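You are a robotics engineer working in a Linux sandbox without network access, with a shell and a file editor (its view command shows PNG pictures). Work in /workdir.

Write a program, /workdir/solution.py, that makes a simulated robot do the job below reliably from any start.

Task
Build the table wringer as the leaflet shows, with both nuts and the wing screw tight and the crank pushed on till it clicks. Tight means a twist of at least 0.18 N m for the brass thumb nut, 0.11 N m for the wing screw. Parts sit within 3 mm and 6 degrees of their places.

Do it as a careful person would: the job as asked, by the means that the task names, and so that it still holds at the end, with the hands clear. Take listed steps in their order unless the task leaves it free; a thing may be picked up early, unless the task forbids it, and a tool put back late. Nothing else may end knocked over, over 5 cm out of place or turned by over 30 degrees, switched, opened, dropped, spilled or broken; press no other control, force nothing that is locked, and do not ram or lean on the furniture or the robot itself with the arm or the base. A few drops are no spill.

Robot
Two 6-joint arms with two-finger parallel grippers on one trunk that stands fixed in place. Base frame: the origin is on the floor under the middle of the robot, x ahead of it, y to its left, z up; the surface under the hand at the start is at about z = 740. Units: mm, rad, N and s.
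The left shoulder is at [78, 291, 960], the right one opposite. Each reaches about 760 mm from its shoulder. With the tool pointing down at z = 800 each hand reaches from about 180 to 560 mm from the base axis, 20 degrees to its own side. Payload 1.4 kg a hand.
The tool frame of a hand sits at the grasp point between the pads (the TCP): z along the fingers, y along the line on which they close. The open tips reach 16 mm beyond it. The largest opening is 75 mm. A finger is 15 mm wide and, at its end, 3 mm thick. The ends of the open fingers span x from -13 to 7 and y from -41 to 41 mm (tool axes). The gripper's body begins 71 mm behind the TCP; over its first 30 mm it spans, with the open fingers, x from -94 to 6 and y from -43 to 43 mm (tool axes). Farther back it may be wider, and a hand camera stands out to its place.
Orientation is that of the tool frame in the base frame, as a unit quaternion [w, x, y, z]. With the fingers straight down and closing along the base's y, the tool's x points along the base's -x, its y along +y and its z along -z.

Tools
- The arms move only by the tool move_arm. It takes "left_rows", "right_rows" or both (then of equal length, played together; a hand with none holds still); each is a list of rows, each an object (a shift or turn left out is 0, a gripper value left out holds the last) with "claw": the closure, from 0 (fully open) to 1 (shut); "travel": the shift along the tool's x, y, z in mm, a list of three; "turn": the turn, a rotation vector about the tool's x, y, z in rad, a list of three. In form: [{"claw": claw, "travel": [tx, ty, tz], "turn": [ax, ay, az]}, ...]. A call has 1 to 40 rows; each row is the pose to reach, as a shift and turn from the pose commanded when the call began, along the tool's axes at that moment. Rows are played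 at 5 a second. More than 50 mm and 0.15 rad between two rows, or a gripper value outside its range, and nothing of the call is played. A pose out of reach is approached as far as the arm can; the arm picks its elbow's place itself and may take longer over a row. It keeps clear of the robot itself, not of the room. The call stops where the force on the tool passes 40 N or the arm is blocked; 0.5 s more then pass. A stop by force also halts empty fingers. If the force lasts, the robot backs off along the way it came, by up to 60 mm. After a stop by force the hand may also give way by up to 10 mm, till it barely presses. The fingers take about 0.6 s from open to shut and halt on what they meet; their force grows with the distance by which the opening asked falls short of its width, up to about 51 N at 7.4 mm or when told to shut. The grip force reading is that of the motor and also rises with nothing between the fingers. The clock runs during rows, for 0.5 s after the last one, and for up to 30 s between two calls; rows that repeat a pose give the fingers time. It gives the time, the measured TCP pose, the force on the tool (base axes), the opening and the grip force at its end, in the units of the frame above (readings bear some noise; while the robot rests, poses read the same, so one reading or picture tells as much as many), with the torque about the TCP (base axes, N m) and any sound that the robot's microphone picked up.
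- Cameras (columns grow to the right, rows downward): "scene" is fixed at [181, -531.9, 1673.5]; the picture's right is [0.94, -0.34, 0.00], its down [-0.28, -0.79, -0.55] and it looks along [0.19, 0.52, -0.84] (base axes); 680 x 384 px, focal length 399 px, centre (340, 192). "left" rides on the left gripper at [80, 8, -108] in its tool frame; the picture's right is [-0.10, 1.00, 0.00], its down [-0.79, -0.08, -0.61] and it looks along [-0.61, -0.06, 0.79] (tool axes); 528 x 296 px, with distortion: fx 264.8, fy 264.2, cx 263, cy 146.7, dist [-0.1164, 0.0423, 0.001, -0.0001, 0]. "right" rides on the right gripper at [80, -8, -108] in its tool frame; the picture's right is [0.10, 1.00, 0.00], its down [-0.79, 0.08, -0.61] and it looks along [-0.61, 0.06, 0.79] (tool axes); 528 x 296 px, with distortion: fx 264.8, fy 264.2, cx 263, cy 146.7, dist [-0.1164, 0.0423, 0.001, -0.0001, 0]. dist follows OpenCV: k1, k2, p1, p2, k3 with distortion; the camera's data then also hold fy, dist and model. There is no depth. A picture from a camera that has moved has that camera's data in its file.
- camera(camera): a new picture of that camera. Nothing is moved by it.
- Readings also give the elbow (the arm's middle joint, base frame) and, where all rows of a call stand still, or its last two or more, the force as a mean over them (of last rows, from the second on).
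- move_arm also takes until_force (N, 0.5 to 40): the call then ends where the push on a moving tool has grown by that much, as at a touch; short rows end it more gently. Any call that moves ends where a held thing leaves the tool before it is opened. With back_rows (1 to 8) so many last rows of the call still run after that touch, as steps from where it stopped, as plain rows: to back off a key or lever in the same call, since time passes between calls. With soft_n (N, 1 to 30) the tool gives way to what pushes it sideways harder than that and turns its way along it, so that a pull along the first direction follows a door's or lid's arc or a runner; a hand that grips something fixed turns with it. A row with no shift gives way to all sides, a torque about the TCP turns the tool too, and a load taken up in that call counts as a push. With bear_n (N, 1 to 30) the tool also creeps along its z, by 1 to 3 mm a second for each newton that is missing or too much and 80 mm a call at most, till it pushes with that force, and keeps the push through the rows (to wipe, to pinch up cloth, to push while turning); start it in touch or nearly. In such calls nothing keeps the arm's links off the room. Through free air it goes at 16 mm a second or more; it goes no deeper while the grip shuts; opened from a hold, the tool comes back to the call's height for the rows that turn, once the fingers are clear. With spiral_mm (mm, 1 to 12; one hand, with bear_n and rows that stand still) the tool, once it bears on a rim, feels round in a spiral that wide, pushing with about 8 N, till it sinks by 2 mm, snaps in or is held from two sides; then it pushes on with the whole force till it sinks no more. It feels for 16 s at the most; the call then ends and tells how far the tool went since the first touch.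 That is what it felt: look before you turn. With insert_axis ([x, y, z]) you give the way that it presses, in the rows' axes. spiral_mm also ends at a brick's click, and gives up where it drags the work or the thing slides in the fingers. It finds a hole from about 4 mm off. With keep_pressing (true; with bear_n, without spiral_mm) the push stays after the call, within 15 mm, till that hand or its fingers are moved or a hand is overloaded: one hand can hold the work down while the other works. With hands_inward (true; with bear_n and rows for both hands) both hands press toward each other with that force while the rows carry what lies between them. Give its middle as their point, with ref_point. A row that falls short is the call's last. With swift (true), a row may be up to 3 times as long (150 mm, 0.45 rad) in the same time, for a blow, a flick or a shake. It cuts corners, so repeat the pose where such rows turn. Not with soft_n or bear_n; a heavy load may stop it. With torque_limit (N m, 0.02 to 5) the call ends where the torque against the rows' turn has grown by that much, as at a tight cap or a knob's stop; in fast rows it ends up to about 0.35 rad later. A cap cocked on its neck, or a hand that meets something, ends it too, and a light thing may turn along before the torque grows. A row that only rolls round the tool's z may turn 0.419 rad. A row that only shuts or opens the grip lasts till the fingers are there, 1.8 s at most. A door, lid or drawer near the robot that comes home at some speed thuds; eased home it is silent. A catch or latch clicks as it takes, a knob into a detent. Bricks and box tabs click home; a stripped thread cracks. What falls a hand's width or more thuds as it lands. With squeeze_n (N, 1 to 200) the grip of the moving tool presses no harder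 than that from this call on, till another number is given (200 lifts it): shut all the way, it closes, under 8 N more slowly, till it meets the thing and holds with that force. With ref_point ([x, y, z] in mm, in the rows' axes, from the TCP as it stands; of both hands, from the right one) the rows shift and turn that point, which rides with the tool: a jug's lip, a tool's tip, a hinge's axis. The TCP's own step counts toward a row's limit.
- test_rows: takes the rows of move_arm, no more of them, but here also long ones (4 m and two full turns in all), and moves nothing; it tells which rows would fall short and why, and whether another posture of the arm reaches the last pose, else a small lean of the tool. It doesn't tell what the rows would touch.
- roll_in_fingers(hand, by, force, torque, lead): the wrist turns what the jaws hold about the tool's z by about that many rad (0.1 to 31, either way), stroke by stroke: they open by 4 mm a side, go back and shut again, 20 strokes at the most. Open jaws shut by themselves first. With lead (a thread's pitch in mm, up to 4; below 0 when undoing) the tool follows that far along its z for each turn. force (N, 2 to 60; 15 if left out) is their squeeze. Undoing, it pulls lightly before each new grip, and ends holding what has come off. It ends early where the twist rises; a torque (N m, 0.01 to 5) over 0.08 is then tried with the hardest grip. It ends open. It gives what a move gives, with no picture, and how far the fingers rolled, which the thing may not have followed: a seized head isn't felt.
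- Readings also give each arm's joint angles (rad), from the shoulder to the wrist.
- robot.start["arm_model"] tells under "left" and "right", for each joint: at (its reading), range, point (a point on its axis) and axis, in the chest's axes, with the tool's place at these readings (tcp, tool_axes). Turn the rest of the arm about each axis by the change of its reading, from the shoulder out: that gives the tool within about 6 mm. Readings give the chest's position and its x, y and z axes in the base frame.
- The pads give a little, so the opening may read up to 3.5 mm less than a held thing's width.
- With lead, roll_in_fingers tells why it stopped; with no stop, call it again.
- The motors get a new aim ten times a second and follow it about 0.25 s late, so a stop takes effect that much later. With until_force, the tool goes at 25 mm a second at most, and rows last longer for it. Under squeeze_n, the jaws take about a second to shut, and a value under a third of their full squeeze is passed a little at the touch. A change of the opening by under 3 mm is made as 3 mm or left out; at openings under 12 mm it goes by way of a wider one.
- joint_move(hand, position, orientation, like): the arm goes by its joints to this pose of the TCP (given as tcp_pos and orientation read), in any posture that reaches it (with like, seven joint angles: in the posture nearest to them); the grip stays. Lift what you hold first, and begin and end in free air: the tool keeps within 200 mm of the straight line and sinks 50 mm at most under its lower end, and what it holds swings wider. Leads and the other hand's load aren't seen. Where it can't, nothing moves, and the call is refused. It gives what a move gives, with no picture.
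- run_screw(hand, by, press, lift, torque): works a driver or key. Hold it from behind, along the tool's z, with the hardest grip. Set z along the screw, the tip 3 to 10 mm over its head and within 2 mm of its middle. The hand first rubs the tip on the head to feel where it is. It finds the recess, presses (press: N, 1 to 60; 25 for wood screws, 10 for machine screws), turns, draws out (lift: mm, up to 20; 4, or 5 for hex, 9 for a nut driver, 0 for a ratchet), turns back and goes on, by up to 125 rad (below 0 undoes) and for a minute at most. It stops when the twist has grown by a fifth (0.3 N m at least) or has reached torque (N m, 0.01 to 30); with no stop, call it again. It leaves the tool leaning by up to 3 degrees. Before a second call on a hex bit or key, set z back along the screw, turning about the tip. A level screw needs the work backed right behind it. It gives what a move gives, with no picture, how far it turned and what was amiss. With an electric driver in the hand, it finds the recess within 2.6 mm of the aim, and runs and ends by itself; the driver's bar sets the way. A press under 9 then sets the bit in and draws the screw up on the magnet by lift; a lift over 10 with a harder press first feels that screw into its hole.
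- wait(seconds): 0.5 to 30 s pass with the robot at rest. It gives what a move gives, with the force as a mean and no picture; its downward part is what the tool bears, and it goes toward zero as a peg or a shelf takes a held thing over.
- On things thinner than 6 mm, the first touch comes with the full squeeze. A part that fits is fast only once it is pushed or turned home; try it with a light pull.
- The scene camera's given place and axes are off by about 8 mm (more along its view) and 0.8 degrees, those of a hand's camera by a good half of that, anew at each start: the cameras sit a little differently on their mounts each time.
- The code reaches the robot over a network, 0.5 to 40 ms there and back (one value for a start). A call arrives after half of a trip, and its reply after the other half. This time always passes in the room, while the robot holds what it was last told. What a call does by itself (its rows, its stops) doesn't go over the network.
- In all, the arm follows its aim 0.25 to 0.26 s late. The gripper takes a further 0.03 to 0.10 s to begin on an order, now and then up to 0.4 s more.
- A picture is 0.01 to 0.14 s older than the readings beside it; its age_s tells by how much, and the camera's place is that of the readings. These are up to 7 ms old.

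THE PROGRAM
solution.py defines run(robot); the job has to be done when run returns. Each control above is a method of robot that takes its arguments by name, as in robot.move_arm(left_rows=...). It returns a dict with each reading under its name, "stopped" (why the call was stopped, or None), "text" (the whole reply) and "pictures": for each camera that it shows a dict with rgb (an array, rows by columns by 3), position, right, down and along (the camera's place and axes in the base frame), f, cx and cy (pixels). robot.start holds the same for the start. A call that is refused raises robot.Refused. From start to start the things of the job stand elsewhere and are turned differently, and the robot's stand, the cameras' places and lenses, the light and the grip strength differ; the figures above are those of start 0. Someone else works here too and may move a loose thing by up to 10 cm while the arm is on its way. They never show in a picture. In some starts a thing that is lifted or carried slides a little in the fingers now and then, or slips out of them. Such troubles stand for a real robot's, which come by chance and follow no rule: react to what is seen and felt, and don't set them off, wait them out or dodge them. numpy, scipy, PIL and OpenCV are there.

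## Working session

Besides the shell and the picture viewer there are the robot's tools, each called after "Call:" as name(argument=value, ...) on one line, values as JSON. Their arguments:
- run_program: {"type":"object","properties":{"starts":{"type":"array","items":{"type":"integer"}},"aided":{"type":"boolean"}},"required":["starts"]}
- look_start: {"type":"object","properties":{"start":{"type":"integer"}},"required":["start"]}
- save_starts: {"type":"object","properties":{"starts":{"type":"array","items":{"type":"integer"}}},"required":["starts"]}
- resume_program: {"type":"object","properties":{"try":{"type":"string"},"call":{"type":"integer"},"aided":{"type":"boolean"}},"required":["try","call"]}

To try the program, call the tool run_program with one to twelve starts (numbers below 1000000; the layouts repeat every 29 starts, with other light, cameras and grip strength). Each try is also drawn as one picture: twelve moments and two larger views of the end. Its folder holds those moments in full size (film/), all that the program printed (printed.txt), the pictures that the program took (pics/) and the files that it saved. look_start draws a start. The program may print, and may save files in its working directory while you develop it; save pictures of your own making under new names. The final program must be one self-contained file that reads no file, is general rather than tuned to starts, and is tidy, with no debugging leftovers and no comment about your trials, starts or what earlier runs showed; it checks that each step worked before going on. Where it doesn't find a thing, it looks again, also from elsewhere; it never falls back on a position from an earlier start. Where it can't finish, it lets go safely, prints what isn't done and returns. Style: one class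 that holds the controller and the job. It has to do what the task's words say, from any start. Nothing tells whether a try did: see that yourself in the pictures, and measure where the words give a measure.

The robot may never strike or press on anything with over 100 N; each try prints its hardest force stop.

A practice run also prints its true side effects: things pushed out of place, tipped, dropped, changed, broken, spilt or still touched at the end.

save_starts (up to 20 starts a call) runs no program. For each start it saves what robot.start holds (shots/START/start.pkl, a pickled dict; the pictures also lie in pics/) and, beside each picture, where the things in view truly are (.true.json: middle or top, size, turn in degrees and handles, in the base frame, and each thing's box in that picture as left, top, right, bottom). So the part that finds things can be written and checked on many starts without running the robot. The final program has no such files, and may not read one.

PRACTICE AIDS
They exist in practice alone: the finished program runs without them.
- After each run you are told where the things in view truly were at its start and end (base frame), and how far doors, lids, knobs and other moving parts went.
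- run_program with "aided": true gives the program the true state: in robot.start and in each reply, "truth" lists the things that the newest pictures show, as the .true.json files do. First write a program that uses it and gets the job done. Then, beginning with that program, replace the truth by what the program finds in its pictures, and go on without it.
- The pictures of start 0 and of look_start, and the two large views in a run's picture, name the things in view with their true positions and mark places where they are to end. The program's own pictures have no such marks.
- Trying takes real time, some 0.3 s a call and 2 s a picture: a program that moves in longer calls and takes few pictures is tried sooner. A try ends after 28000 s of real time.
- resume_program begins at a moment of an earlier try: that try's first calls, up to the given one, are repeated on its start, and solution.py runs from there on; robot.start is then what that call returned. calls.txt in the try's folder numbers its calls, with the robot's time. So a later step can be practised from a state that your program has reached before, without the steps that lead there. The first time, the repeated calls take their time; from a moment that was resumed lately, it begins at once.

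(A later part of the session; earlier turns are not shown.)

```bash
cd /workdir; cat src/d_shapes.py src/e_parts.py
```

```text
# ---------------------------------------------------------------------------------------------
# Solid models, made of convex pieces that are drawn out along an axis.

AXES = {"z": np.eye(3), "x": np.array([[0, 0, 1.0], [1, 0, 0], [0, 1, 0]]),
        "y": np.array([[1.0, 0, 0], [0, 0, 1], [0, 1, 0]])}


def prism(outline, axis, low, high, stuff):
    """A convex outline, given in the two other axes, drawn out from low to high."""
    A, (low, high) = AXES[axis], sorted((low, high))
    a, b = (np.c_[outline, np.full(len(outline), end)] @ A.T for end in (low, high))
    N = unit(np.cross(np.roll(a, -1, 0) - a, A[:, 2]))
    N *= np.sign(((a - a.mean(0)) * N).sum(1))[:, None]
    planes = np.r_[np.c_[N, (N * a).sum(1)], [np.r_[A[:, 2], high], np.r_[-A[:, 2], -low]]]
    lines = np.r_[np.stack([a, np.roll(a, -1, 0)], 1), np.stack([b, np.roll(b, -1, 0)], 1),
                  np.stack([a, b], 1)]
    return Record(planes=planes, lines=lines, round=None, stuff=stuff, corners=np.r_[a, b])


def box(x0, x1, y0, y1, z0, z1, stuff):
    return prism([(x0, y0), (x1, y0), (x1, y1), (x0, y1)], "z", z0, z1, stuff)


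def rod(centre, axis, low, high, radius, stuff, end_radius=None):
    """A cylinder, or a cone if its radius at the high end differs."""
    A, r0, r1 = AXES[axis], radius, end_radius or radius
    a, b = A @ (*centre, low), A @ (*centre, high)
    t = np.arange(24) * 15 * DEG
    out = np.c_[np.cos(t), np.sin(t), 0 * t] @ A.T
    N = unit(out + A[:, 2] * (r0 - r1) / (high - low))
    planes = np.r_[np.c_[N, (N * (a + out * r0 * 0.996)).sum(1)],
                   [np.r_[A[:, 2], high], np.r_[-A[:, 2], -low]]]
    return Record(planes=planes, lines=[], round=(a, b, r0, r1, A), stuff=stuff,
                  corners=np.r_[a + out * r0, b + out * r1])


def hole(centre, z, radius):
    return rod(centre, "z", z - 0.01, z + 0.02, radius, "hole")


def along(a, b, step):
    """Evenly spaced points of a line, and its direction at each."""
    count = int(norm(b - a) / step + 0.43)
    return (a + np.outer((np.arange(count) + 0.5) / max(count, 1), b - a),
            np.tile(unit(b - a), (count, 1)))


def solid(pieces, step=3.0):
    edges = [along(a, b, step) for piece in pieces for a, b in piece.lines]
    for a, b, r0, r1, A in (piece.round for piece in pieces if piece.round):
        for centre, r in ((a, r0), (b, r1)):
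            count = max(12, int(2 * np.pi * r / step))
            t = (np.arange(count) + 0.3) * 2 * np.pi / count
            edges.append((centre + r * np.c_[np.cos(t), np.sin(t), 0 * t] @ A.T,
                          np.c_[-np.sin(t), np.cos(t), 0 * t] @ A.T))
    middles = np.array([(p.corners.max(0) + p.corners.min(0)) / 2 for p in pieces])
    corners = np.concatenate([p.corners for p in pieces])
    low, high = corners.min(0), corners.max(0)
    return Record(pieces=pieces, step=step, corners=corners, low=low, high=high,
                  middle=(low + high) / 2, radius=norm(high - low) / 2, field=None,
                  points=np.concatenate([e[0] for e in edges]),
                  directions=np.concatenate([e[1] for e in edges]),
                  stuffs=np.array([p.stuff for p in pieces] + [""]), middles=middles,
                  radii=np.array([norm(p.corners - m).max() for p, m in zip(pieces, middles)]))


def edge_points(model, eye):
    """Points and directions of all edges, with the outlines of round pieces as seen from eye."""
    edges = [(model.points, model.directions)]
    for a, b, r0, r1, A in (piece.round for piece in model.pieces if piece.round):
        e = (eye - a) @ A
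        cosine = (r0 + (r1 - r0) * e[2] / norm(b - a)) / max(np.hypot(e[0], e[1]), 1e-6)
        for side in (1, -1) if abs(cosine) < 1 else ():
            t = np.arctan2(e[1], e[0]) + side * np.arccos(cosine)
            out = A @ (np.cos(t), np.sin(t), 0)
            edges.append(along(a + out * r0, b + out * r1, model.step))
    return np.concatenate([e[0] for e in edges]), np.concatenate([e[1] for e in edges])


def cast(model, eye, rays):
    """For each ray the depth of its first hit (in ray lengths), the stuff and the normal there."""
    depth, first = np.full(len(rays), np.inf), np.full(len(rays), -1)
    normals = np.zeros((len(rays), 3))
    to = model.middles - eye
    near = (to * to).sum(1) - (unit(rays) @ to.T) ** 2 < model.radii ** 2
    for k in np.flatnonzero(near.any(0)):
        i, planes = np.flatnonzero(near[:, k]), model.pieces[k].planes
        slope = rays[i] @ planes[:, :3].T
        slope[abs(slope) < 1e-9] = 1e-9
        t = (planes[:, 3] - planes[:, :3] @ eye) / slope
        enter = np.where(slope < 0, t, -np.inf)
        t0 = enter.max(1)
        hit = (t0 < np.where(slope > 0, t, np.inf).min(1)) & (t0 > 0) & (t0 < depth[i])
        depth[i[hit]], first[i[hit]] = t0[hit], k
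        normals[i[hit]] = planes[enter[hit].argmax(1), :3]
    return depth, model.stuffs[first], normals


FAR = 64.0


def distance(model, points):
    """How far points (in the model's axes) are from it, up to FAR; below 0 inside."""
    cell = 2.5 if model.radius < 200 else 8.0
    origin = model.low - FAR
    if model.field is None:
        size = np.ceil((model.high + FAR - origin) / cell).astype(int) + 1
        model.field = np.full(size, FAR, "f4")
        for piece in model.pieces:
            first = ((piece.corners.min(0) - FAR - origin) / cell).astype(int)
            last = ((piece.corners.max(0) + FAR - origin) / cell).astype(int) + 1
            window = tuple(slice(a, b) for a, b in zip(first, last))
            cells = [(o + cell * i).astype("f4") for o, i in zip(origin, np.ogrid[window])]
            gaps = [sum(n * c for n, c in zip(plane, cells) if abs(n) > 1e-9) - plane[3]
                    for plane in piece.planes]
            side, end = gaps[0], np.maximum(gaps[-1], gaps[-2])
            for gap in gaps[1:-2]:
                side = np.maximum(side, gap)
            gap = np.where((side > 0) & (end > 0), np.hypot(side, end), np.maximum(side, end))
            model.field[window] = np.minimum(model.field[window], gap)
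    return map_coordinates(model.field, ((points - origin) / cell).T, order=1, cval=FAR)


# ---------------------------------------------------------------------------------------------
# The wringer. Its x runs along the rollers to the crank, its front is at -y. The origin of each
# part is in the middle of its underside; that of a roller, crank or screw is on its axis.

SIGNS = (1, -1)
STUDS = ((100.0, -16.5), (-100.0, 16.5))
PIN_X, PIN_Y = 60.0, 57.6


def frame_shape():
    pieces = [box(-124.6, 115, -69.3, 69.3, 1, 12, "green"),
              prism([(-24, 12), (24, 12), (14, 97.7), (-14, 97.7)], "x", -123, -119.4, "red")]
    for stud in STUDS:
        pieces += [rod(stud, "z", 173, 213.5, 3.7, "steel"),
                   rod(stud, "z", 213.5, 217.5, 3.7, "steel", 2.2)]
    for s in SIGNS:
        pieces.append(prism([(-49.3, 12), (49.3, 12), (26.6, 56), (-26.6, 56)], "x",
                            s * 92.5, s * 107.5, "green"))
        for t in SIGNS:
            pin, tip = (s * PIN_X, t * PIN_Y), 91.5 if t > 0 else 110.5
            post = [(t * 6.9, 56), (t * 26.6, 56), (t * 26.6, 173), (t * 10.8, 173), (t * 6.9, 167.3)]
            pieces += [prism(post, "x", s * 92.5, s * 107.5, "green"),
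                       rod(pin, "z", 12, 86, 5.6, "green"), rod(pin, "z", 86, tip, 4, "steel"),
                       rod(pin, "z", tip, tip + 5.4, 4, "steel", 2.8)]
    return solid(pieces, 4)


def slider_shape(core, prongs, stuff):
    """A bearing or pressure block: a core between two flanges, each with two prongs."""
    pieces = [box(-9.2, 9.2, -6, 6, *core, stuff)]
    for s in SIGNS:
        pieces.append(box(s * 9.2, s * 12.6, -14, 14, *core, stuff))
        pieces += [box(s * 9.2, s * 12.6, t * 7.25, t * 14, *prongs, stuff) for t in SIGNS]
    return solid(pieces, 1.5)


def pan_shape():
    floor = [(s * x, t * y) for s, t, order in ((1, 1, 1), (-1, 1, -1), (-1, -1, 1), (1, -1, -1))
             for x, y in ((88.8, 45), (84, 49.9))[::order]]
    pieces = [prism(floor, "z", 0, 2, "white")]
    for s in SIGNS:
        for low, high, stuff in ((0, 19.9, "wall"), (19.9, 20, "rim")):
            pieces += [box(-84, 84, s * 47.2, s * 49.9, low, high, stuff),
                       box(s * 86.1, s * 88.8, -45, 45, low, high, stuff)]
    return solid(pieces, 4)


def roller_shape(long_end, stuff):
    return solid([rod((0, 0), "x", -85.4, 85.4, 22, stuff), rod((0, 0), "x", -115.6, -85.4, 6, "steel"),
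                  rod((0, 0), "x", 85.4, long_end, 6, "steel")])


def spring_shape():
    bow = ((0, 20.6), (20, 19.2), (45, 13.6), (80, 8.3), (117.8, 8.3))
    pieces = [box(s * 115.3, s * 117.8, -6, 6, 0, 5.8, "blue") for s in SIGNS]
    pieces += [prism([(s * a, b), (s * c, d), (s * c, d - 2.5), (s * a, b - 2.5)], "y", -6, 6, "blue")
               for s in SIGNS for (a, b), (c, d) in zip(bow, bow[1:])]
    return solid(pieces)


def screw_shape():
    wing = [(s * x, z) for s in SIGNS
            for x, z in ((22.3, 44), (24.5, 46.2), (24.5, 57), (22.3, 59.2))[::s]]
    return solid([prism(wing, "y", -3.8, 3.8, "black"), rod((0, 0), "z", 40, 57.5, 7.8, "black"),
                  rod((0, 0), "z", 2, 40, 3.85, "steel"), rod((0, 0), "z", 0, 2, 2.3, "steel", 3.85)],
                 1.5)


def crank_shape():
    return solid([rod((0, 0), "x", 0, 21.4, 11.7, "red"), rod((0, 0), "x", -0.02, 0.01, 6.9, "hole"),
                  box(12.1, 18.4, 9, 65.7, -7.6, 7.6, "red"),
                  rod((60, 0), "x", 18.4, 25.3, 5, "beech", 12), rod((60, 0), "x", 25.3, 65.5, 12, "beech"),
                  rod((60, 0), "x", 65.5, 68.2, 12, "beech", 10.5)], 2)


SHAPES = {
    "frame": frame_shape(),
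    "pan": pan_shape(),
    "bearing": slider_shape((0, 16), (16, 22), "brass"),
    "wooden roller": roller_shape(137, "beech"),
    "top roller": roller_shape(115.6, "white"),
    "block": slider_shape((6.3, 26), (0, 6.3), "black"),
    "spring": spring_shape(),
    "beam": solid([box(-114, 114, -27, 27, 0, 16, "red"), rod((0, 0), "z", 16, 20.1, 10.4, "brass"),
                   hole((0, 0), 20.1, 4.45)] + [hole(stud, 16, 4.45) for stud in STUDS]),
    "collar": solid([rod((0, 0), "z", 0, 12, 9.5, "steel"), hole((0, 0), 12, 4.3)], 1.5),
    "nut": solid([rod((0, 0), "z", 5.2, 17, 13.35, "brass"), hole((0, 0), 17, 4.15)], 1.5),
    "screw": screw_shape(),
    "board": solid([box(-80, 80, -25, 25, 0, 12, "wood")]
                   + [hole((s * PIN_X, 0), 12, 4.7) for s in SIGNS]),
    "guide": solid([rod((0, 0), "z", 0, 22, 10.1, "yellow"), hole((0, 0), 22, 4.4)], 1.5),
    "crank": crank_shape(),
    "holder": solid([box(-21.7, 21.7, -21.7, 21.7, 0, 37.5, "wood"), hole((0, 0), 37.5, 4.85)], 2),
    "cradle": solid([box(-82, 82, -72, 72, 0, 8, "wood")]
                    + [box(-75, 75, s * y - 3, s * y + 3, 8, 15, "wood")
                       for s in SIGNS for y in (21, 61)], 4),
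    "leaflet": solid([prism([(0, 5), (150, 265), (152, 264), (2, 4)], "y", -224, 224, "paper")], 8),
}
# How a thing lies on the table, where it does not stand on its origin.
LYING = {"wooden roller": shift(0, 0, 30), "top roller": shift(0, 0, 30), "crank": shift(0, 0, 11.9),
         "screw": shift(0, 40, 7.8) @ spin("x", 90 * DEG)}
# Into how many like sectors a turn about the vertical divides; 0 for round things.
FOLDS = {"frame": 1, "wooden roller": 1, "screw": 1, "crank": 1, "leaflet": 1, "holder": 4,
         "collar": 0, "nut": 0, "guide": 0}
```

```bash
cd /workdir; cat src/f_picture.py src/fz_grips.py
```

```text
# ---------------------------------------------------------------------------------------------
# Pictures, and fitting models to their edges. T is always the model's pose in the camera's axes.

def picture(raw):
    u, _, v = np.linalg.svd(np.c_[raw["right"], raw["down"], raw["along"]])
    given = shift(raw["position"])
    given[:3, :3] = u @ v
    rgb = np.asarray(raw["rgb"], "f4")
    return Record(rgb=rgb, given=given, size=np.array(rgb.shape[1::-1]),
                  focal=np.array([raw["f"], raw.get("fy", raw["f"])]),
                  centre=np.array([raw["cx"], raw["cy"]]), lens=raw.get("dist", np.zeros(5)),
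                  hidden=np.zeros(rgb.shape[:2], bool), odds=None)


def project(pic, points):
    flat_xy = points[..., :2] / np.maximum(points[..., 2:], 1e-3)
    x, y, k = flat_xy[..., 0], flat_xy[..., 1], pic.lens
    r = np.minimum(x * x + y * y, 4)
    gain = 1 + k[0] * r + k[1] * r * r
    bent = np.stack([x * gain + 2 * k[2] * x * y + k[3] * (r + 2 * x * x),
                     y * gain + 2 * k[3] * x * y + k[2] * (r + 2 * y * y)], -1)
    return bent * pic.focal + pic.centre


def ray(pic, pixels):
    pixels = np.asarray(pixels, float)
    rays = np.concatenate([(pixels - pic.centre) / pic.focal, np.ones_like(pixels[..., :1])], -1)
    for _ in range(6):
        rays[..., :2] = np.clip(rays[..., :2] + (pixels - project(pic, rays)) / pic.focal, -3, 3)
    return rays


def sample(image, pixels):
    at = np.asarray(pixels, "f4").reshape(len(pixels), -1, 2)
    out = cv2.remap(image, at[..., 0], at[..., 1], cv2.INTER_LINEAR,
                    borderMode=cv2.BORDER_REPLICATE)
    return out.reshape(pixels.shape[:-1] + image.shape[2:])


def in_view(pic, points):
    """Which points (in the camera's axes) fall on the picture, clear of the hand."""
    pixels = project(pic, points)
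    seen = (points[..., 2] > 20) & ((pixels > 3) & (pixels < pic.size - 4)).all(-1)
    column, row = pixels[seen].round().astype(int).T
    seen[seen] = ~pic.hidden[row, column]
    return seen


def hand_mask(pic, mount, width):
    """The pixels that the hand itself covers."""
    mask = np.zeros(pic.rgb.shape[:2], "u1")
    hulls = [np.array(list(product((-94, 7), (-58, 58), (-63, -90))))]
    for side in (1, -1):
        cuts = finger_cuts(width, side)
        hulls += [np.r_[a, b] for a, b in zip(cuts, cuts[1:])]
    for hull in hulls:
        pixels = project(pic, apply(inv(mount), np.r_[hull, *((hull + h) / 2 for h in hull)]))
        cv2.fillConvexPoly(mask, cv2.convexHull(pixels.round().astype("i4")), 1)
    return cv2.dilate(mask, cv2.getStructuringElement(cv2.MORPH_ELLIPSE, (7, 7))) > 0


def visible_edges(pic, model, T, others=()):
    """The edge points that should show, and the normals of the edges in the picture."""
    eye = inv(T)[:3, 3]
    X, D = edge_points(model, eye)
    keep = in_view(pic, apply(T, X))
    X, D = X[keep], D[keep]
    sight, depth = X - eye, apply(T, X)[:, 2]
    length, across = norm(sight), np.cross(D, sight)
    aside = unit(across) * (0.45 * depth / pic.focal[0])[:, None]
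    rays = np.r_[sight + aside, sight - aside, sight]
    hit, stuff, normal = cast(model, eye, rays)
    own = np.isfinite(hit)
    for other, T2 in others:
        A = inv(T2) @ T
        hit2, stuff2, _ = cast(other, apply(A, eye), rays @ A[:3, :3].T)
        nearer = hit2 < hit
        hit[nearer], own[nearer] = hit2[nearer], False
        stuff = np.where(nearer, stuff2, stuff)
    behind = (np.minimum(hit, 50).reshape(3, -1) - 1) * length
    own, stuff, normal = own.reshape(3, -1), stuff.reshape(3, -1), normal.reshape(3, -1, 3)
    slack = 1.5 + depth / 200
    keep = ((behind[2] > -0.6) & (norm(across) > 0.25 * length) & (behind[:2].min(0) > -2 * slack)
            & (own[:2] & (behind[:2] < 3 * slack)).any(0)
            & ((stuff[0] != stuff[1]) | ((normal[0] * normal[1]).sum(1) < 0.85)
               | (abs(behind[0] - behind[1]) > 6 * slack)))
    X, D = X[keep], D[keep]
    pixels = project(pic, apply(T, X))
    tangent = project(pic, apply(T, X + 0.1 * D)) - pixels
    normals = unit(tangent[:, ::-1] * (1, -1))
    normals *= np.sign(((project(pic, apply(T, X + aside[keep])) - pixels) * normals).sum(1))[:, None]
    light = (stuff[:2, keep] == "rim") * 1 - (stuff[:2, keep] == "hole")
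    sharp = (stuff[0] != stuff[1])[keep] & ((stuff[:2, keep] != "wall").all(0) | light.any(0))
    return Record(points=X, pixels=pixels, normals=normals, sharp=sharp, rise=light[0] - light[1],
                  weights=np.minimum(norm(tangent) * model.step * 10 / 3, 1))


def colour_steps(pic, edges, reach):
    """Offsets along the normals, and sizes, of the three strongest steps in colour."""
    s = np.arange(-reach - 2, reach + 2.01, 0.5)
    line = edges.pixels[:, None] + edges.normals[:, None] * s[:, None]
    tangent = edges.normals[:, None, ::-1] * (1, -1)
    colours = sum(sample(pic.rgb, line + tangent * k) for k in (-1, 0, 1)) / 3
    change = colours[:, 3:] - colours[:, :-3]
    step = norm(change) * (change.sum(-1) * edges.rise[:, None] >= 0)
    step[:, 1:-1] = (step[:, 2:] + 2 * step[:, 1:-1] + step[:, :-2]) / 4
    before, here, after = step[:, :-2], step[:, 1:-1], step[:, 2:]
    size = np.where((here > before) & (here >= after) & (here > 7), here, 0)
    offset = s[4:-1] - 0.75 + 0.25 * (after - before) / np.maximum(2 * here - before - after, 1e-6)
    best = np.argsort(-size, 1)[:, :3]
    return np.take_along_axis(offset, best, 1), np.take_along_axis(size, best, 1)


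def edge_jacobian(pic, T, edges):
    """How the edge points move along their normals with a twist in the model's axes."""
    Y = apply(T, edges.points)
    moved = project(pic, Y + 0.05 * T[:3, :3].T[:, None]) - project(pic, Y)
    slope = (moved * edges.normals).sum(-1).T / 0.05
    return np.c_[slope, np.cross(edges.points, slope)]


def fit_edges(pic, model, expected, spread, others=(), start=None, reaches=(4, 2.5)):
    """Fits a model that is expected at a pose, with a covariance in its own axes.

    Gives the pose, the share of the edges that were found, and the picture's information."""
    T, prior = expected if start is None else start, np.linalg.inv(spread)
    for reach in reaches:
        edges = visible_edges(pic, model, T, others)
        if len(edges.points) < 8:
            return Record(T=T, share=0.0, count=0, info=np.zeros((6, 6)), edges=edges)
        offsets, sizes = colour_steps(pic, edges, reach)
        merit = np.minimum(sizes / 30, 1) * np.sqrt(sizes / np.maximum(sizes[:, :1], 1e-6))
        for width in np.geomspace(0.8 * reach, max(0.25 * reach, 0.6), 5):
            moved = ((project(pic, apply(T, edges.points)) - edges.pixels) * edges.normals).sum(1)
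            misses = offsets - moved[:, None]
            weights = merit / (1 + (misses / width) ** 2) ** 2
            best = np.arange(len(moved)), weights.argmax(1)
            miss, weight = misses[best], weights[best] * edges.weights * 0.5 / width ** 2
            J = edge_jacobian(pic, T, edges)
            info = J.T @ (J * weight[:, None])
            pull = J.T @ (weight * miss) - prior @ untwist(inv(expected) @ T)
            T = T @ twist(np.linalg.solve(info + prior, pull))
    edges.found, edges.miss, edges.weight = (abs(miss) < 1.0) & (weight > 0), miss, weight
    share = np.average(edges.found, weights=edges.weights * (1 + 2 * edges.sharp))
    return Record(T=T, share=share, count=edges.weights.sum(), info=info, edges=edges)


def seek(pic, model, T, motions, spread, others=()):
    """The best fit of a model that may have made any of some motions, in its own axes."""
    edges = visible_edges(pic, model, T, others)
    if len(edges.points) < 8:
        return fit_edges(pic, model, T, spread, others)
    points = apply(T @ motions, edges.points)
    pixels, aside, fits = project(pic, points), 1.5 * edges.normals, []
    step = norm(sample(pic.rgb, pixels + aside) - sample(pic.rgb, pixels - aside))
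    score = (np.minimum(step, 40) * in_view(pic, points)) @ edges.weights
    for _ in range(3):
        best = score.argmax()
        fits.append(fit_edges(pic, model, T @ motions[best], spread, others))
        score[norm(pixels - pixels[best]).mean(1) < 4] = 0
    return max(fits, key=lambda fit: fit.share * min(fit.count / edges.weights.sum() + 0.3, 1))


# The edges of a finger that its own camera sees: both ends (x, y beyond the pad, z), the number
# of points, and on which side the finger lies.
FINGER_EDGES = (((6.55, 2.7, 15.7), (6.56, 7.5, -11.5), 8, 1),
                ((6.56, 7.5, -11.5), (6.76, 23.1, -49.3), 14, 1),
                ((6.3, 0.1, 15.7), (-4.4, 0.1, 15.6), 4, -1),
                ((-4.4, 0.1, 15.6), (-17.0, 0.1, 1.7), 8, -1),
                ((-17.0, 0.1, 1.7), (-40.4, 1.7, -24.3), 10, -1))


def finger_edges(pic, mounts, width):
    """The pixels of the fingers' outlines for a stack of mounts, and the outward normals."""
    points, steps = [], []
    for side, (a, b, count, sense) in product((1, -1), FINGER_EDGES):
        a, b = (np.multiply(end, (1, side, 1)) + (0, side * width / 2, 0) for end in (a, b))
        points.append(a + np.outer((np.arange(count) + 0.5) / count, b - a))
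        steps.append(np.tile(0.1 * unit(b - a) * side * sense, (count, 1)))
    points, steps = np.concatenate(points), np.concatenate(steps)
    pixels = project(pic, apply(inv(mounts), points))
    tangent = project(pic, apply(inv(mounts[0]), points + steps)) - pixels[0]
    return pixels, unit(tangent[:, ::-1] * (1, -1))


def fit_mount(hand, shots):
    """The camera's pose in the tool's axes, from (picture, opening) pairs that show the fingers."""
    usual = twist(CAMERA_MOUNT[hand])
    greys = [pic.rgb.mean(2) for pic, _ in shots]

    def mounts(v):
        return shift(v[..., :3]) @ usual @ twist(v * (0, 0, 0, 1, 1, 1))

    x, widths = np.zeros(6), [width for _, width in shots]
    for cell, count in ((2.0, 7), (0.7, 3)):
        trial = x + np.stack(grid(*[np.arange(-count, count + 1) * cell] * 3, 0, 0, 0), 1)
        score = 0
        for (pic, _), grey, width in zip(shots, greys, widths):
            pixels, normals = finger_edges(pic, mounts(trial), width)
            step = sample(grey, pixels + 1.5 * cell * normals) - sample(
                grey, pixels - 1.5 * cell * normals)
            score = score + np.clip(step, -40, 40).sum(1)
        x = trial[score.argmax()]
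    prior = np.diag([0.05] * 3 + [(0.3 * DEG) ** -2] * 3)
    nudge = np.array([0.01] * 3 + [1e-4] * 3)
    for reach in (4, 4, 3, 3, 2, 2, 2):
        info, pull, found = prior.copy(), -prior @ x, []
        s = np.arange(-reach - 1.5, reach + 1.51, 0.25)
        for (pic, _), grey, width in zip(shots, greys, widths):
            pixels, normals = finger_edges(pic, mounts(x + np.r_[[0 * x], np.diag(nudge)]), width)
            profile = sample(grey, pixels[0][:, None] + normals[:, None] * s[:, None])
            rise, at = profile[:, 6:] - profile[:, :-6], s[3:-3]
            peak = rise.max(1)
            top = np.maximum(rise - peak[:, None] / 2, 0) * (abs(at - at[rise.argmax(1), None]) < 1.6)
            miss = (top * at).sum(1) / np.maximum(top.sum(1), 1e-6)
            weight = 2 * np.clip((peak - 10) / 20, 0, 1) / (1 + (4 * miss / reach) ** 2)
            J = ((pixels[1:] - pixels[0]) * normals).sum(-1).T / nudge
            info, pull = info + J.T @ (J * weight[:, None]), pull + J.T @ (weight * miss)
            found.append(np.mean(weight > 0.5))
        x = x + np.linalg.solve(info, pull)
    return mounts(x), np.mean(found)


# Colours against the table's: log of red over green, log of blue over green, log of brightness.
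COLOURS = {
    "green": ((-0.38, -0.16, -1.4), (-0.54, -0.12, -0.75), (-0.3, -0.04, -0.4)),
    "red": ((0.8, -0.06, -1.2), (0.8, 0.02, -0.5), (0.4, 0.06, -0.05)),
    "blue": ((-0.2, 0.25, -1.1), (-0.18, 0.3, -0.45), (-0.1, 0.22, 0.05)),
    "black": ((0, 0.02, -2.1), (-0.02, 0.03, -1.5), (-0.05, 0.11, -1.0)),
    "brass": ((0.24, -0.6, -1.3), (0.24, -0.7, -0.85), (0.18, -0.52, -0.5), (0.13, -0.33, 0)),
    "yellow": ((0.14, -0.85, -0.87), (0.11, -0.69, -0.34), (0.08, -0.45, -0.05)),
    "wood": ((0.19, -0.32, -0.85), (0.17, -0.25, -0.33), (0.12, -0.16, 0)),
    "beech": ((0.35, -0.37, -1.05), (0.3, -0.3, -0.45), (0.22, -0.16, -0.1)),
    "steel": ((-0.02, 0.02, -0.85), (-0.03, 0.06, -0.35), (-0.02, 0.11, 0.1)),
    "hole": ((0.1, -0.05, -2.2), (0.2, -0.35, -1.5), (0, 0, -1.3)),
    "white": ((0, 0.07, 0.42), (0.01, 0.03, 0.25), (0, 0.1, 0.14)),
    "paper": ((0, 0.08, 0.35), (0, 0.06, 0.1)),
}


def colour_odds(pic, ground):
    """For each stuff, a map of how much likelier it is than the table.

    `ground` marks the pixels that should mostly show the table."""
    logs = np.log(cv2.GaussianBlur(pic.rgb, (0, 0), 0.7) + 8)
    tone = np.stack([logs[..., 0] - logs[..., 1], logs[..., 2] - logs[..., 1], logs.mean(2)], -1)
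    rows, columns = np.mgrid[:pic.size[1], :pic.size[0]]
    u, v = (columns - pic.centre[0]) / 264, (rows - pic.centre[1]) / 264
    terms = np.stack([1 + 0 * u, u, v, u * u + v * v], -1).astype("f4")
    pick = (ground if ground.sum() > 2000 else ~pic.hidden) & (rows % 3 == 0) & (columns % 3 == 0)
    tones, rows = tone[pick], terms[pick]
    slack = np.array([0.025, 0.03, 0.15])
    seeds = tones[::max(len(tones) // 80, 1)]
    alike = norm((tones - seeds[:, None]) / slack) < 1.2
    table = np.r_[[seeds[alike.sum(1).argmax()]], np.zeros((3, 3))]
    for _ in range(4):
        good = norm((tones - rows @ table) / slack) < 1.5
        A = rows[good]
        table = np.linalg.solve(A.T @ A + np.diag([1e-6, 10, 10, 10]), A.T @ tones[good])
    tone -= terms @ table.astype("f4")

    def likeness(mean, spread):
        return np.exp(-0.5 * (((tone - np.float32(mean)) / np.float32(spread)) ** 2).sum(-1))

    likes = {stuff: np.max([likeness(c, (0.05 + 0.2 * abs(c[0]), 0.06 + 0.18 * abs(c[1]),
                                         0.3 if c[2] < 0.05 else 0.17)) for c in colours], 0)
             for stuff, colours in COLOURS.items()}
    bare = np.maximum(3 * likeness((0, 0, 0), (0.035, 0.04, 0.1)),
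                      0.7 * likeness((0, -0.03, -0.3), (0.04, 0.05, 0.2)))
    rest = np.log(bare + 0.02 + 0.12 * np.max(list(likes.values()), 0))
    return {stuff: np.clip(np.log(like + 0.02) - rest, -2, 2) for stuff, like in likes.items()}


def paint(pic, model, T, border=0):
    """A small image of the model's piece numbers (-1 for none), and its place in the picture."""
    order = np.argsort(-norm(apply(T, model.middles)))
    hulls = {}
    for k in order:
        corners = model.pieces[k].corners
        if model.radii[k] > 120:
            corners = np.concatenate([corners + (c - corners) * f for c in corners
                                      for f in (0, 0.25, 0.5)])
        points = apply(T, corners)
        points = points[points[:, 2] > 15]
        if len(points) > 2:
            hulls[k] = np.clip(project(pic, points), -150, pic.size + 150)
    if not hulls:
        return np.full((1, 1), -1, "i2"), np.array([-99, -99])
    pixels = np.concatenate(list(hulls.values()))
    origin = np.floor(pixels.min(0)).astype(int) - border
    image = np.full(np.ceil(pixels.max(0) - origin).astype(int)[::-1] + border + 1, -1, "i2")
    for k, hull in hulls.items():
        hull = hull - origin
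        hull -= 0.35 * unit(hull - hull.mean(0))
        cv2.fillConvexPoly(image, cv2.convexHull((8 * hull).round().astype("i4")), int(k), shift=3)
    return image, origin


def cut_out(image, origin, shape):
    """A window of an image, with zeros where it lies outside."""
    place = np.float32([[1, 0, -origin[0]], [0, 1, -origin[1]]])
    return cv2.warpAffine(image, place, (int(shape[1]), int(shape[0])), flags=cv2.INTER_NEAREST)


def match_colours(pic, free, model, T, window):
    """Slides a model over the picture's free pixels, by up to `window`, to where its colours are.

    Gives the pose there, the summed and the mean odds, and the share of it that is in sight."""
    image, origin = paint(pic, model, T, 4)
    stuffs, body = model.stuffs[image], (image >= 0).astype("f4")
    corner, shape = origin - window, np.add(image.shape, 2 * window)
    free = cut_out(free, corner, shape)
    rim = cv2.dilate(body, np.ones((9, 9))) - cv2.dilate(body, np.ones((3, 3)))
    gain = np.zeros((2 * window + 1,) * 2, "f4")
    for stuff in set(model.stuffs) & set(COLOURS):
        odds = cut_out(pic.odds[stuff], corner, shape) * free
        gain += cv2.matchTemplate(odds, (stuffs == stuff).astype("f4"), cv2.TM_CCORR)
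        if stuff == model.stuffs[0] and stuff != "steel":
            gain -= cv2.matchTemplate(np.maximum(odds, 0), rim, cv2.TM_CCORR)
    row, column = np.unravel_index(gain.argmax(), gain.shape)
    area = (free[row:row + image.shape[0], column:column + image.shape[1]] * body).sum()
    middle = origin + np.array(image.shape[::-1]) / 2
    a, b = unit(ray(pic, [middle, middle + (column - window, row - window)]))
    return Record(T=twist(np.r_[0, 0, 0, np.cross(a, b)]) @ T, gain=gain.max(), area=area,
                  colour=gain.max() / max(area, 20), sight=area / max(body.sum(), 1))


# ---------------------------------------------------------------------------------------------
# How each part may be gripped, and where it belongs.

def grips(points, yaws, tilts, width, depths=(9,), leans=(0,), best=10):
    """Tool poses in a part's axes that pinch it at a depth beyond the TCP; angles in degrees."""
    k, yaw, tilt, lean, depth = grid(range(len(points)), yaws, tilts, leans, depths)
    at = np.array(points, float)[k]
    poses = (shift(at) @ spin("z", yaw * DEG) @ spin("x", lean * DEG) @ spin("y", -tilt * DEG)
             @ DOWN @ shift(0, 0, -depth))
    return Record(poses=poses, width=width, tilts=tilt, leans=lean, costs=(
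        ((tilt - best) / 45) ** 2 + (at[:, 0] / 50) ** 2 + abs(lean) / 30 + (depth - depths[0]) / 4))


def joined(a, b):
    return Record(**{key: value if key == "width" else np.r_[value, vars(b)[key]]
                     for key, value in vars(a).items()})


TILTS = (-30, -20, -10, 0, 10, 20, 30, 38, 45)
ROLLER_GRIPS = grips([(x, 0, 0) for x in (-40, -20, 0, 20, 40)], (0, 180), TILTS[1:], 44, (4, 9, 12))
GRIPS = {
    "pan": grips([(x, 48.6, 13) for x in (-43, -20, 0, 20, 43)], (0, 180), TILTS[1:], 2.7),
    "bearing": grips([(0, 0, 15)], (90,), TILTS, 25.2, best=0),
    "wooden roller": ROLLER_GRIPS,
    "top roller": ROLLER_GRIPS,
    "block": grips([(0, 0, 21)], (90,), TILTS, 25.2),
    "spring": grips([(0, 0, 19)], (0,), TILTS, 12, (6,)),
    "beam": grips([(x, 0, 12) for x in (-20, 0, 20)], (0,), TILTS, 54, (7,)),
    "collar": grips([(0, 0, 10.5)], (0,), TILTS[1:], 19, (9.5,)),
    "nut": grips([(0, 0, 13)], (0,), TILTS[1:], 26.7, (7,)),
    "screw": grips([(0, 0, 51.5)], (90,), (-90, -70, -50, -42, 0, 42, 50, 70, 90), 49, (12,), best=0),
    "board": joined(
        grips([(x, 0, 10.5) for x in (-40, -20, 0, 20, 40)], (0,), TILTS[1:], 50, (9.5,)),
        grips([(x, 0, 6) for x in (-15, 0, 15)], (0,), (0, 15, 30, 45), 50, (4,), (-32, -25, 25, 32))),
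    "guide": grips([(0, 0, 15)], (0,), TILTS, 20.2, (7,)),
    "crank": grips([(15.2, y, 0) for y in (21, 28, 35, 40)], (90, -90), TILTS, 6.3, (9, 12)),
}


def tugs(points, opening, depths=(7, 10, 13)):
    return grips(points, range(0, 360, 15), (-30, -20, -10, 0, 15, 30, 40, 45, 49, 52, 55),
                 opening, depths)


def ring(radius, z):
    return [(0, 0, z), (radius, 0, z), (-radius, 0, z), (0, radius, z), (0, -radius, z)]


# Rough holds on things as they lie, for those that are out of the reach of all proper grips. The
# flat ones are not pinched, but drawn along under the fingertips.
TUGS = {
    "pan": tugs([(x, y, 13) for s in SIGNS for x, y in ((87.5 * s, 0), (0, 48.6 * s))], 30),
    "bearing": tugs(ring(5, 13), 52), "block": tugs(ring(5, 20), 52), "nut": tugs(ring(4, 13), 45),
    "collar": tugs(ring(3, 10), 38), "guide": tugs(ring(3, 16), 40),
    "spring": tugs([(x, 0, 12) for x in (-45, 0, 45)], 34, (10, 13)),
    "screw": tugs([(0, 10, 7.8), (0, -8, 7.8)], 74, (11, 13)),
    "crank": tugs([(10, 0, 12), (15, 30, 12), (45, 60, 12)], 48),
    "beam": tugs([(x, y, 23) for x in (-70, -30, 30, 70) for y in (-15, 0, 15)], 24, (16,)),
    "board": tugs([(x, y, 19) for x in (-40, -20, 0, 20, 40) for y in (-14, 0, 14)], 24, (16,)),
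}
FLAT_THINGS = ("beam", "board")

# The motions that leave a part as it was.
HALF_TURNS, ANY_TURN = spin("z", np.array([0, np.pi])), spin("z", np.arange(24) * 15 * DEG)
ROLLS = spin("x", np.array([0, -9, 9, -17, 17, -24, 24, -31, 31]) * DEG)
ALIKE = {"wooden roller": ROLLS, "top roller": ROLLS, "crank": np.eye(4)[None],
         "collar": ANY_TURN, "nut": ANY_TURN, "guide": ANY_TURN}


def seat(kind, x, y, z, touches, free, drops=(0,), rest=0):
    """A part's place in the frame. It may catch at the heights `touches`, is clear of all at the
    height `free`, and may be let go `drops` above its place; a thread holds it up by `rest`."""
    return Record(kind=kind, pose=shift(x, y, z), touches=np.subtract(touches, z), free=free - z,
                  drops=drops, rest=rest, axis=np.array([0, 0, 1.0]))


STEPS = [
    [seat("pan", 0, 0, 12, (116, 86), 185, (0, 8, 16, 25))],
    [seat("bearing", 100 * s, 0, 56, (173,), 226, (20, 30, 40, 50, 60, 70)) for s in SIGNS],
    [seat("wooden roller", 0, 0, 78, (179, 97), 232, (0, 8))],
    [seat("top roller", 0, 0, 122, (179,), 232)],
    [seat("block", 100 * s, 0, 122, (173,), 226, (12, 18, 26)) for s in SIGNS],
    [seat("spring", 0, 0, 142, (173,), 222)],
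    [seat("beam", 0, 0, 173, (217.5,), 232)],
    [seat("collar", *stud, 189, (217.5,), 232) for stud in STUDS],
    [seat("nut", *stud, 201, (217.5,), 232, rest=8.5) for stud in STUDS],
    [seat("screw", 0, 0, 162, (193.1,), 208, rest=8)],
    [seat("board", 0, PIN_Y, 86, (97,), 112), seat("board", 0, -PIN_Y, 86, (116,), 131)],
    [seat("guide", PIN_X * s, -PIN_Y, 98, (116,), 131) for s in SIGNS],
    [Record(kind="crank", pose=shift(120, 0, 78) @ spin("x", -90 * DEG), touches=(17,), free=37,
            drops=(0,), rest=0, axis=np.array([1.0, 0, 0]))],
]
# Where a threaded part is pinched to be turned, the angle after which it looks the same to the
# fingers, and the twist (N m) to which it is brought.
PITCH = 1.25
THREADS = {"nut": Record(height=13, depth=7, opening=42, sector=5 * DEG, twist=0.3),
           "screw": Record(height=51.5, depth=7, opening=64, sector=90 * DEG, twist=0.2)}

# The frame is too heavy to be carried or dragged, but one end of it can be lifted and swung round.
# From these stations the arms reach all of its seats.
STATIONS = np.array([flat(378, y, (yaw + half) * DEG) for half in (0, 180)
                     for yaw, last in ((30, 60), (42, 110), (54, 190)) for y in range(-130, last, 20)])
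CHEEKS = np.array([(100.0, 0, 0), (-100.0, 0, 0)])
CHEEK_GRIPS = (grips([(100, 17 * s, 158) for s in SIGNS], (90, -90), (0, 20, 35), 15),
               grips([(100, 0, 158)], (0, 180), (0, 20, 35), 53.2))
HEAVE = 30
FOOTPRINT, WORK_ZONE = (-124.6, 115, 69.3), (-155, 205, 100)
FIXTURES = ("leaflet", "cradle", "holder")


def swinging(end, angle, shares):
    """The frame's motion while one end swings; it turns on the leading corner of the other."""
    x, y = np.where(end > 0, FOOTPRINT[0], FOOTPRINT[1]), 55 * end * np.sign(angle)
    return about(np.stack([x, y, 0 * x], -1), spin("z", angle * shares))


def thing_at(kind, pose):
    return Record(kind=kind, model=SHAPES[kind], pose=pose, hand=None, seat=None, lost=False)


# The things to be found, the larger ones first, and the first views of each hand.
GROUPS = [{"leaflet": 1}, {"beam": 1, "pan": 1, "wooden roller": 1, "spring": 1}, {"top roller": 1},
          {"board": 2, "crank": 1},
          {"holder": 1, "screw": 1, "block": 2, "bearing": 2, "nut": 2, "guide": 2, "collar": 2}]
VIEWS = [(240, 480, 1020, 20, 3), (330, 480, 1060, 15, 15), (330, 400, 1025, 85, 0),
         (330, 200, 1025, 60, 0), (330, 120, 1060, -15, 15), (240, 130, 1020, -20, 3),
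         (330, 330, 1025, -80, 0), (300, 520, 1020, -60, 0)]


CELLS = np.stack(grid(np.arange(170, 730, 20), np.arange(-720, 721, 20), TABLE + 8), 1)
```

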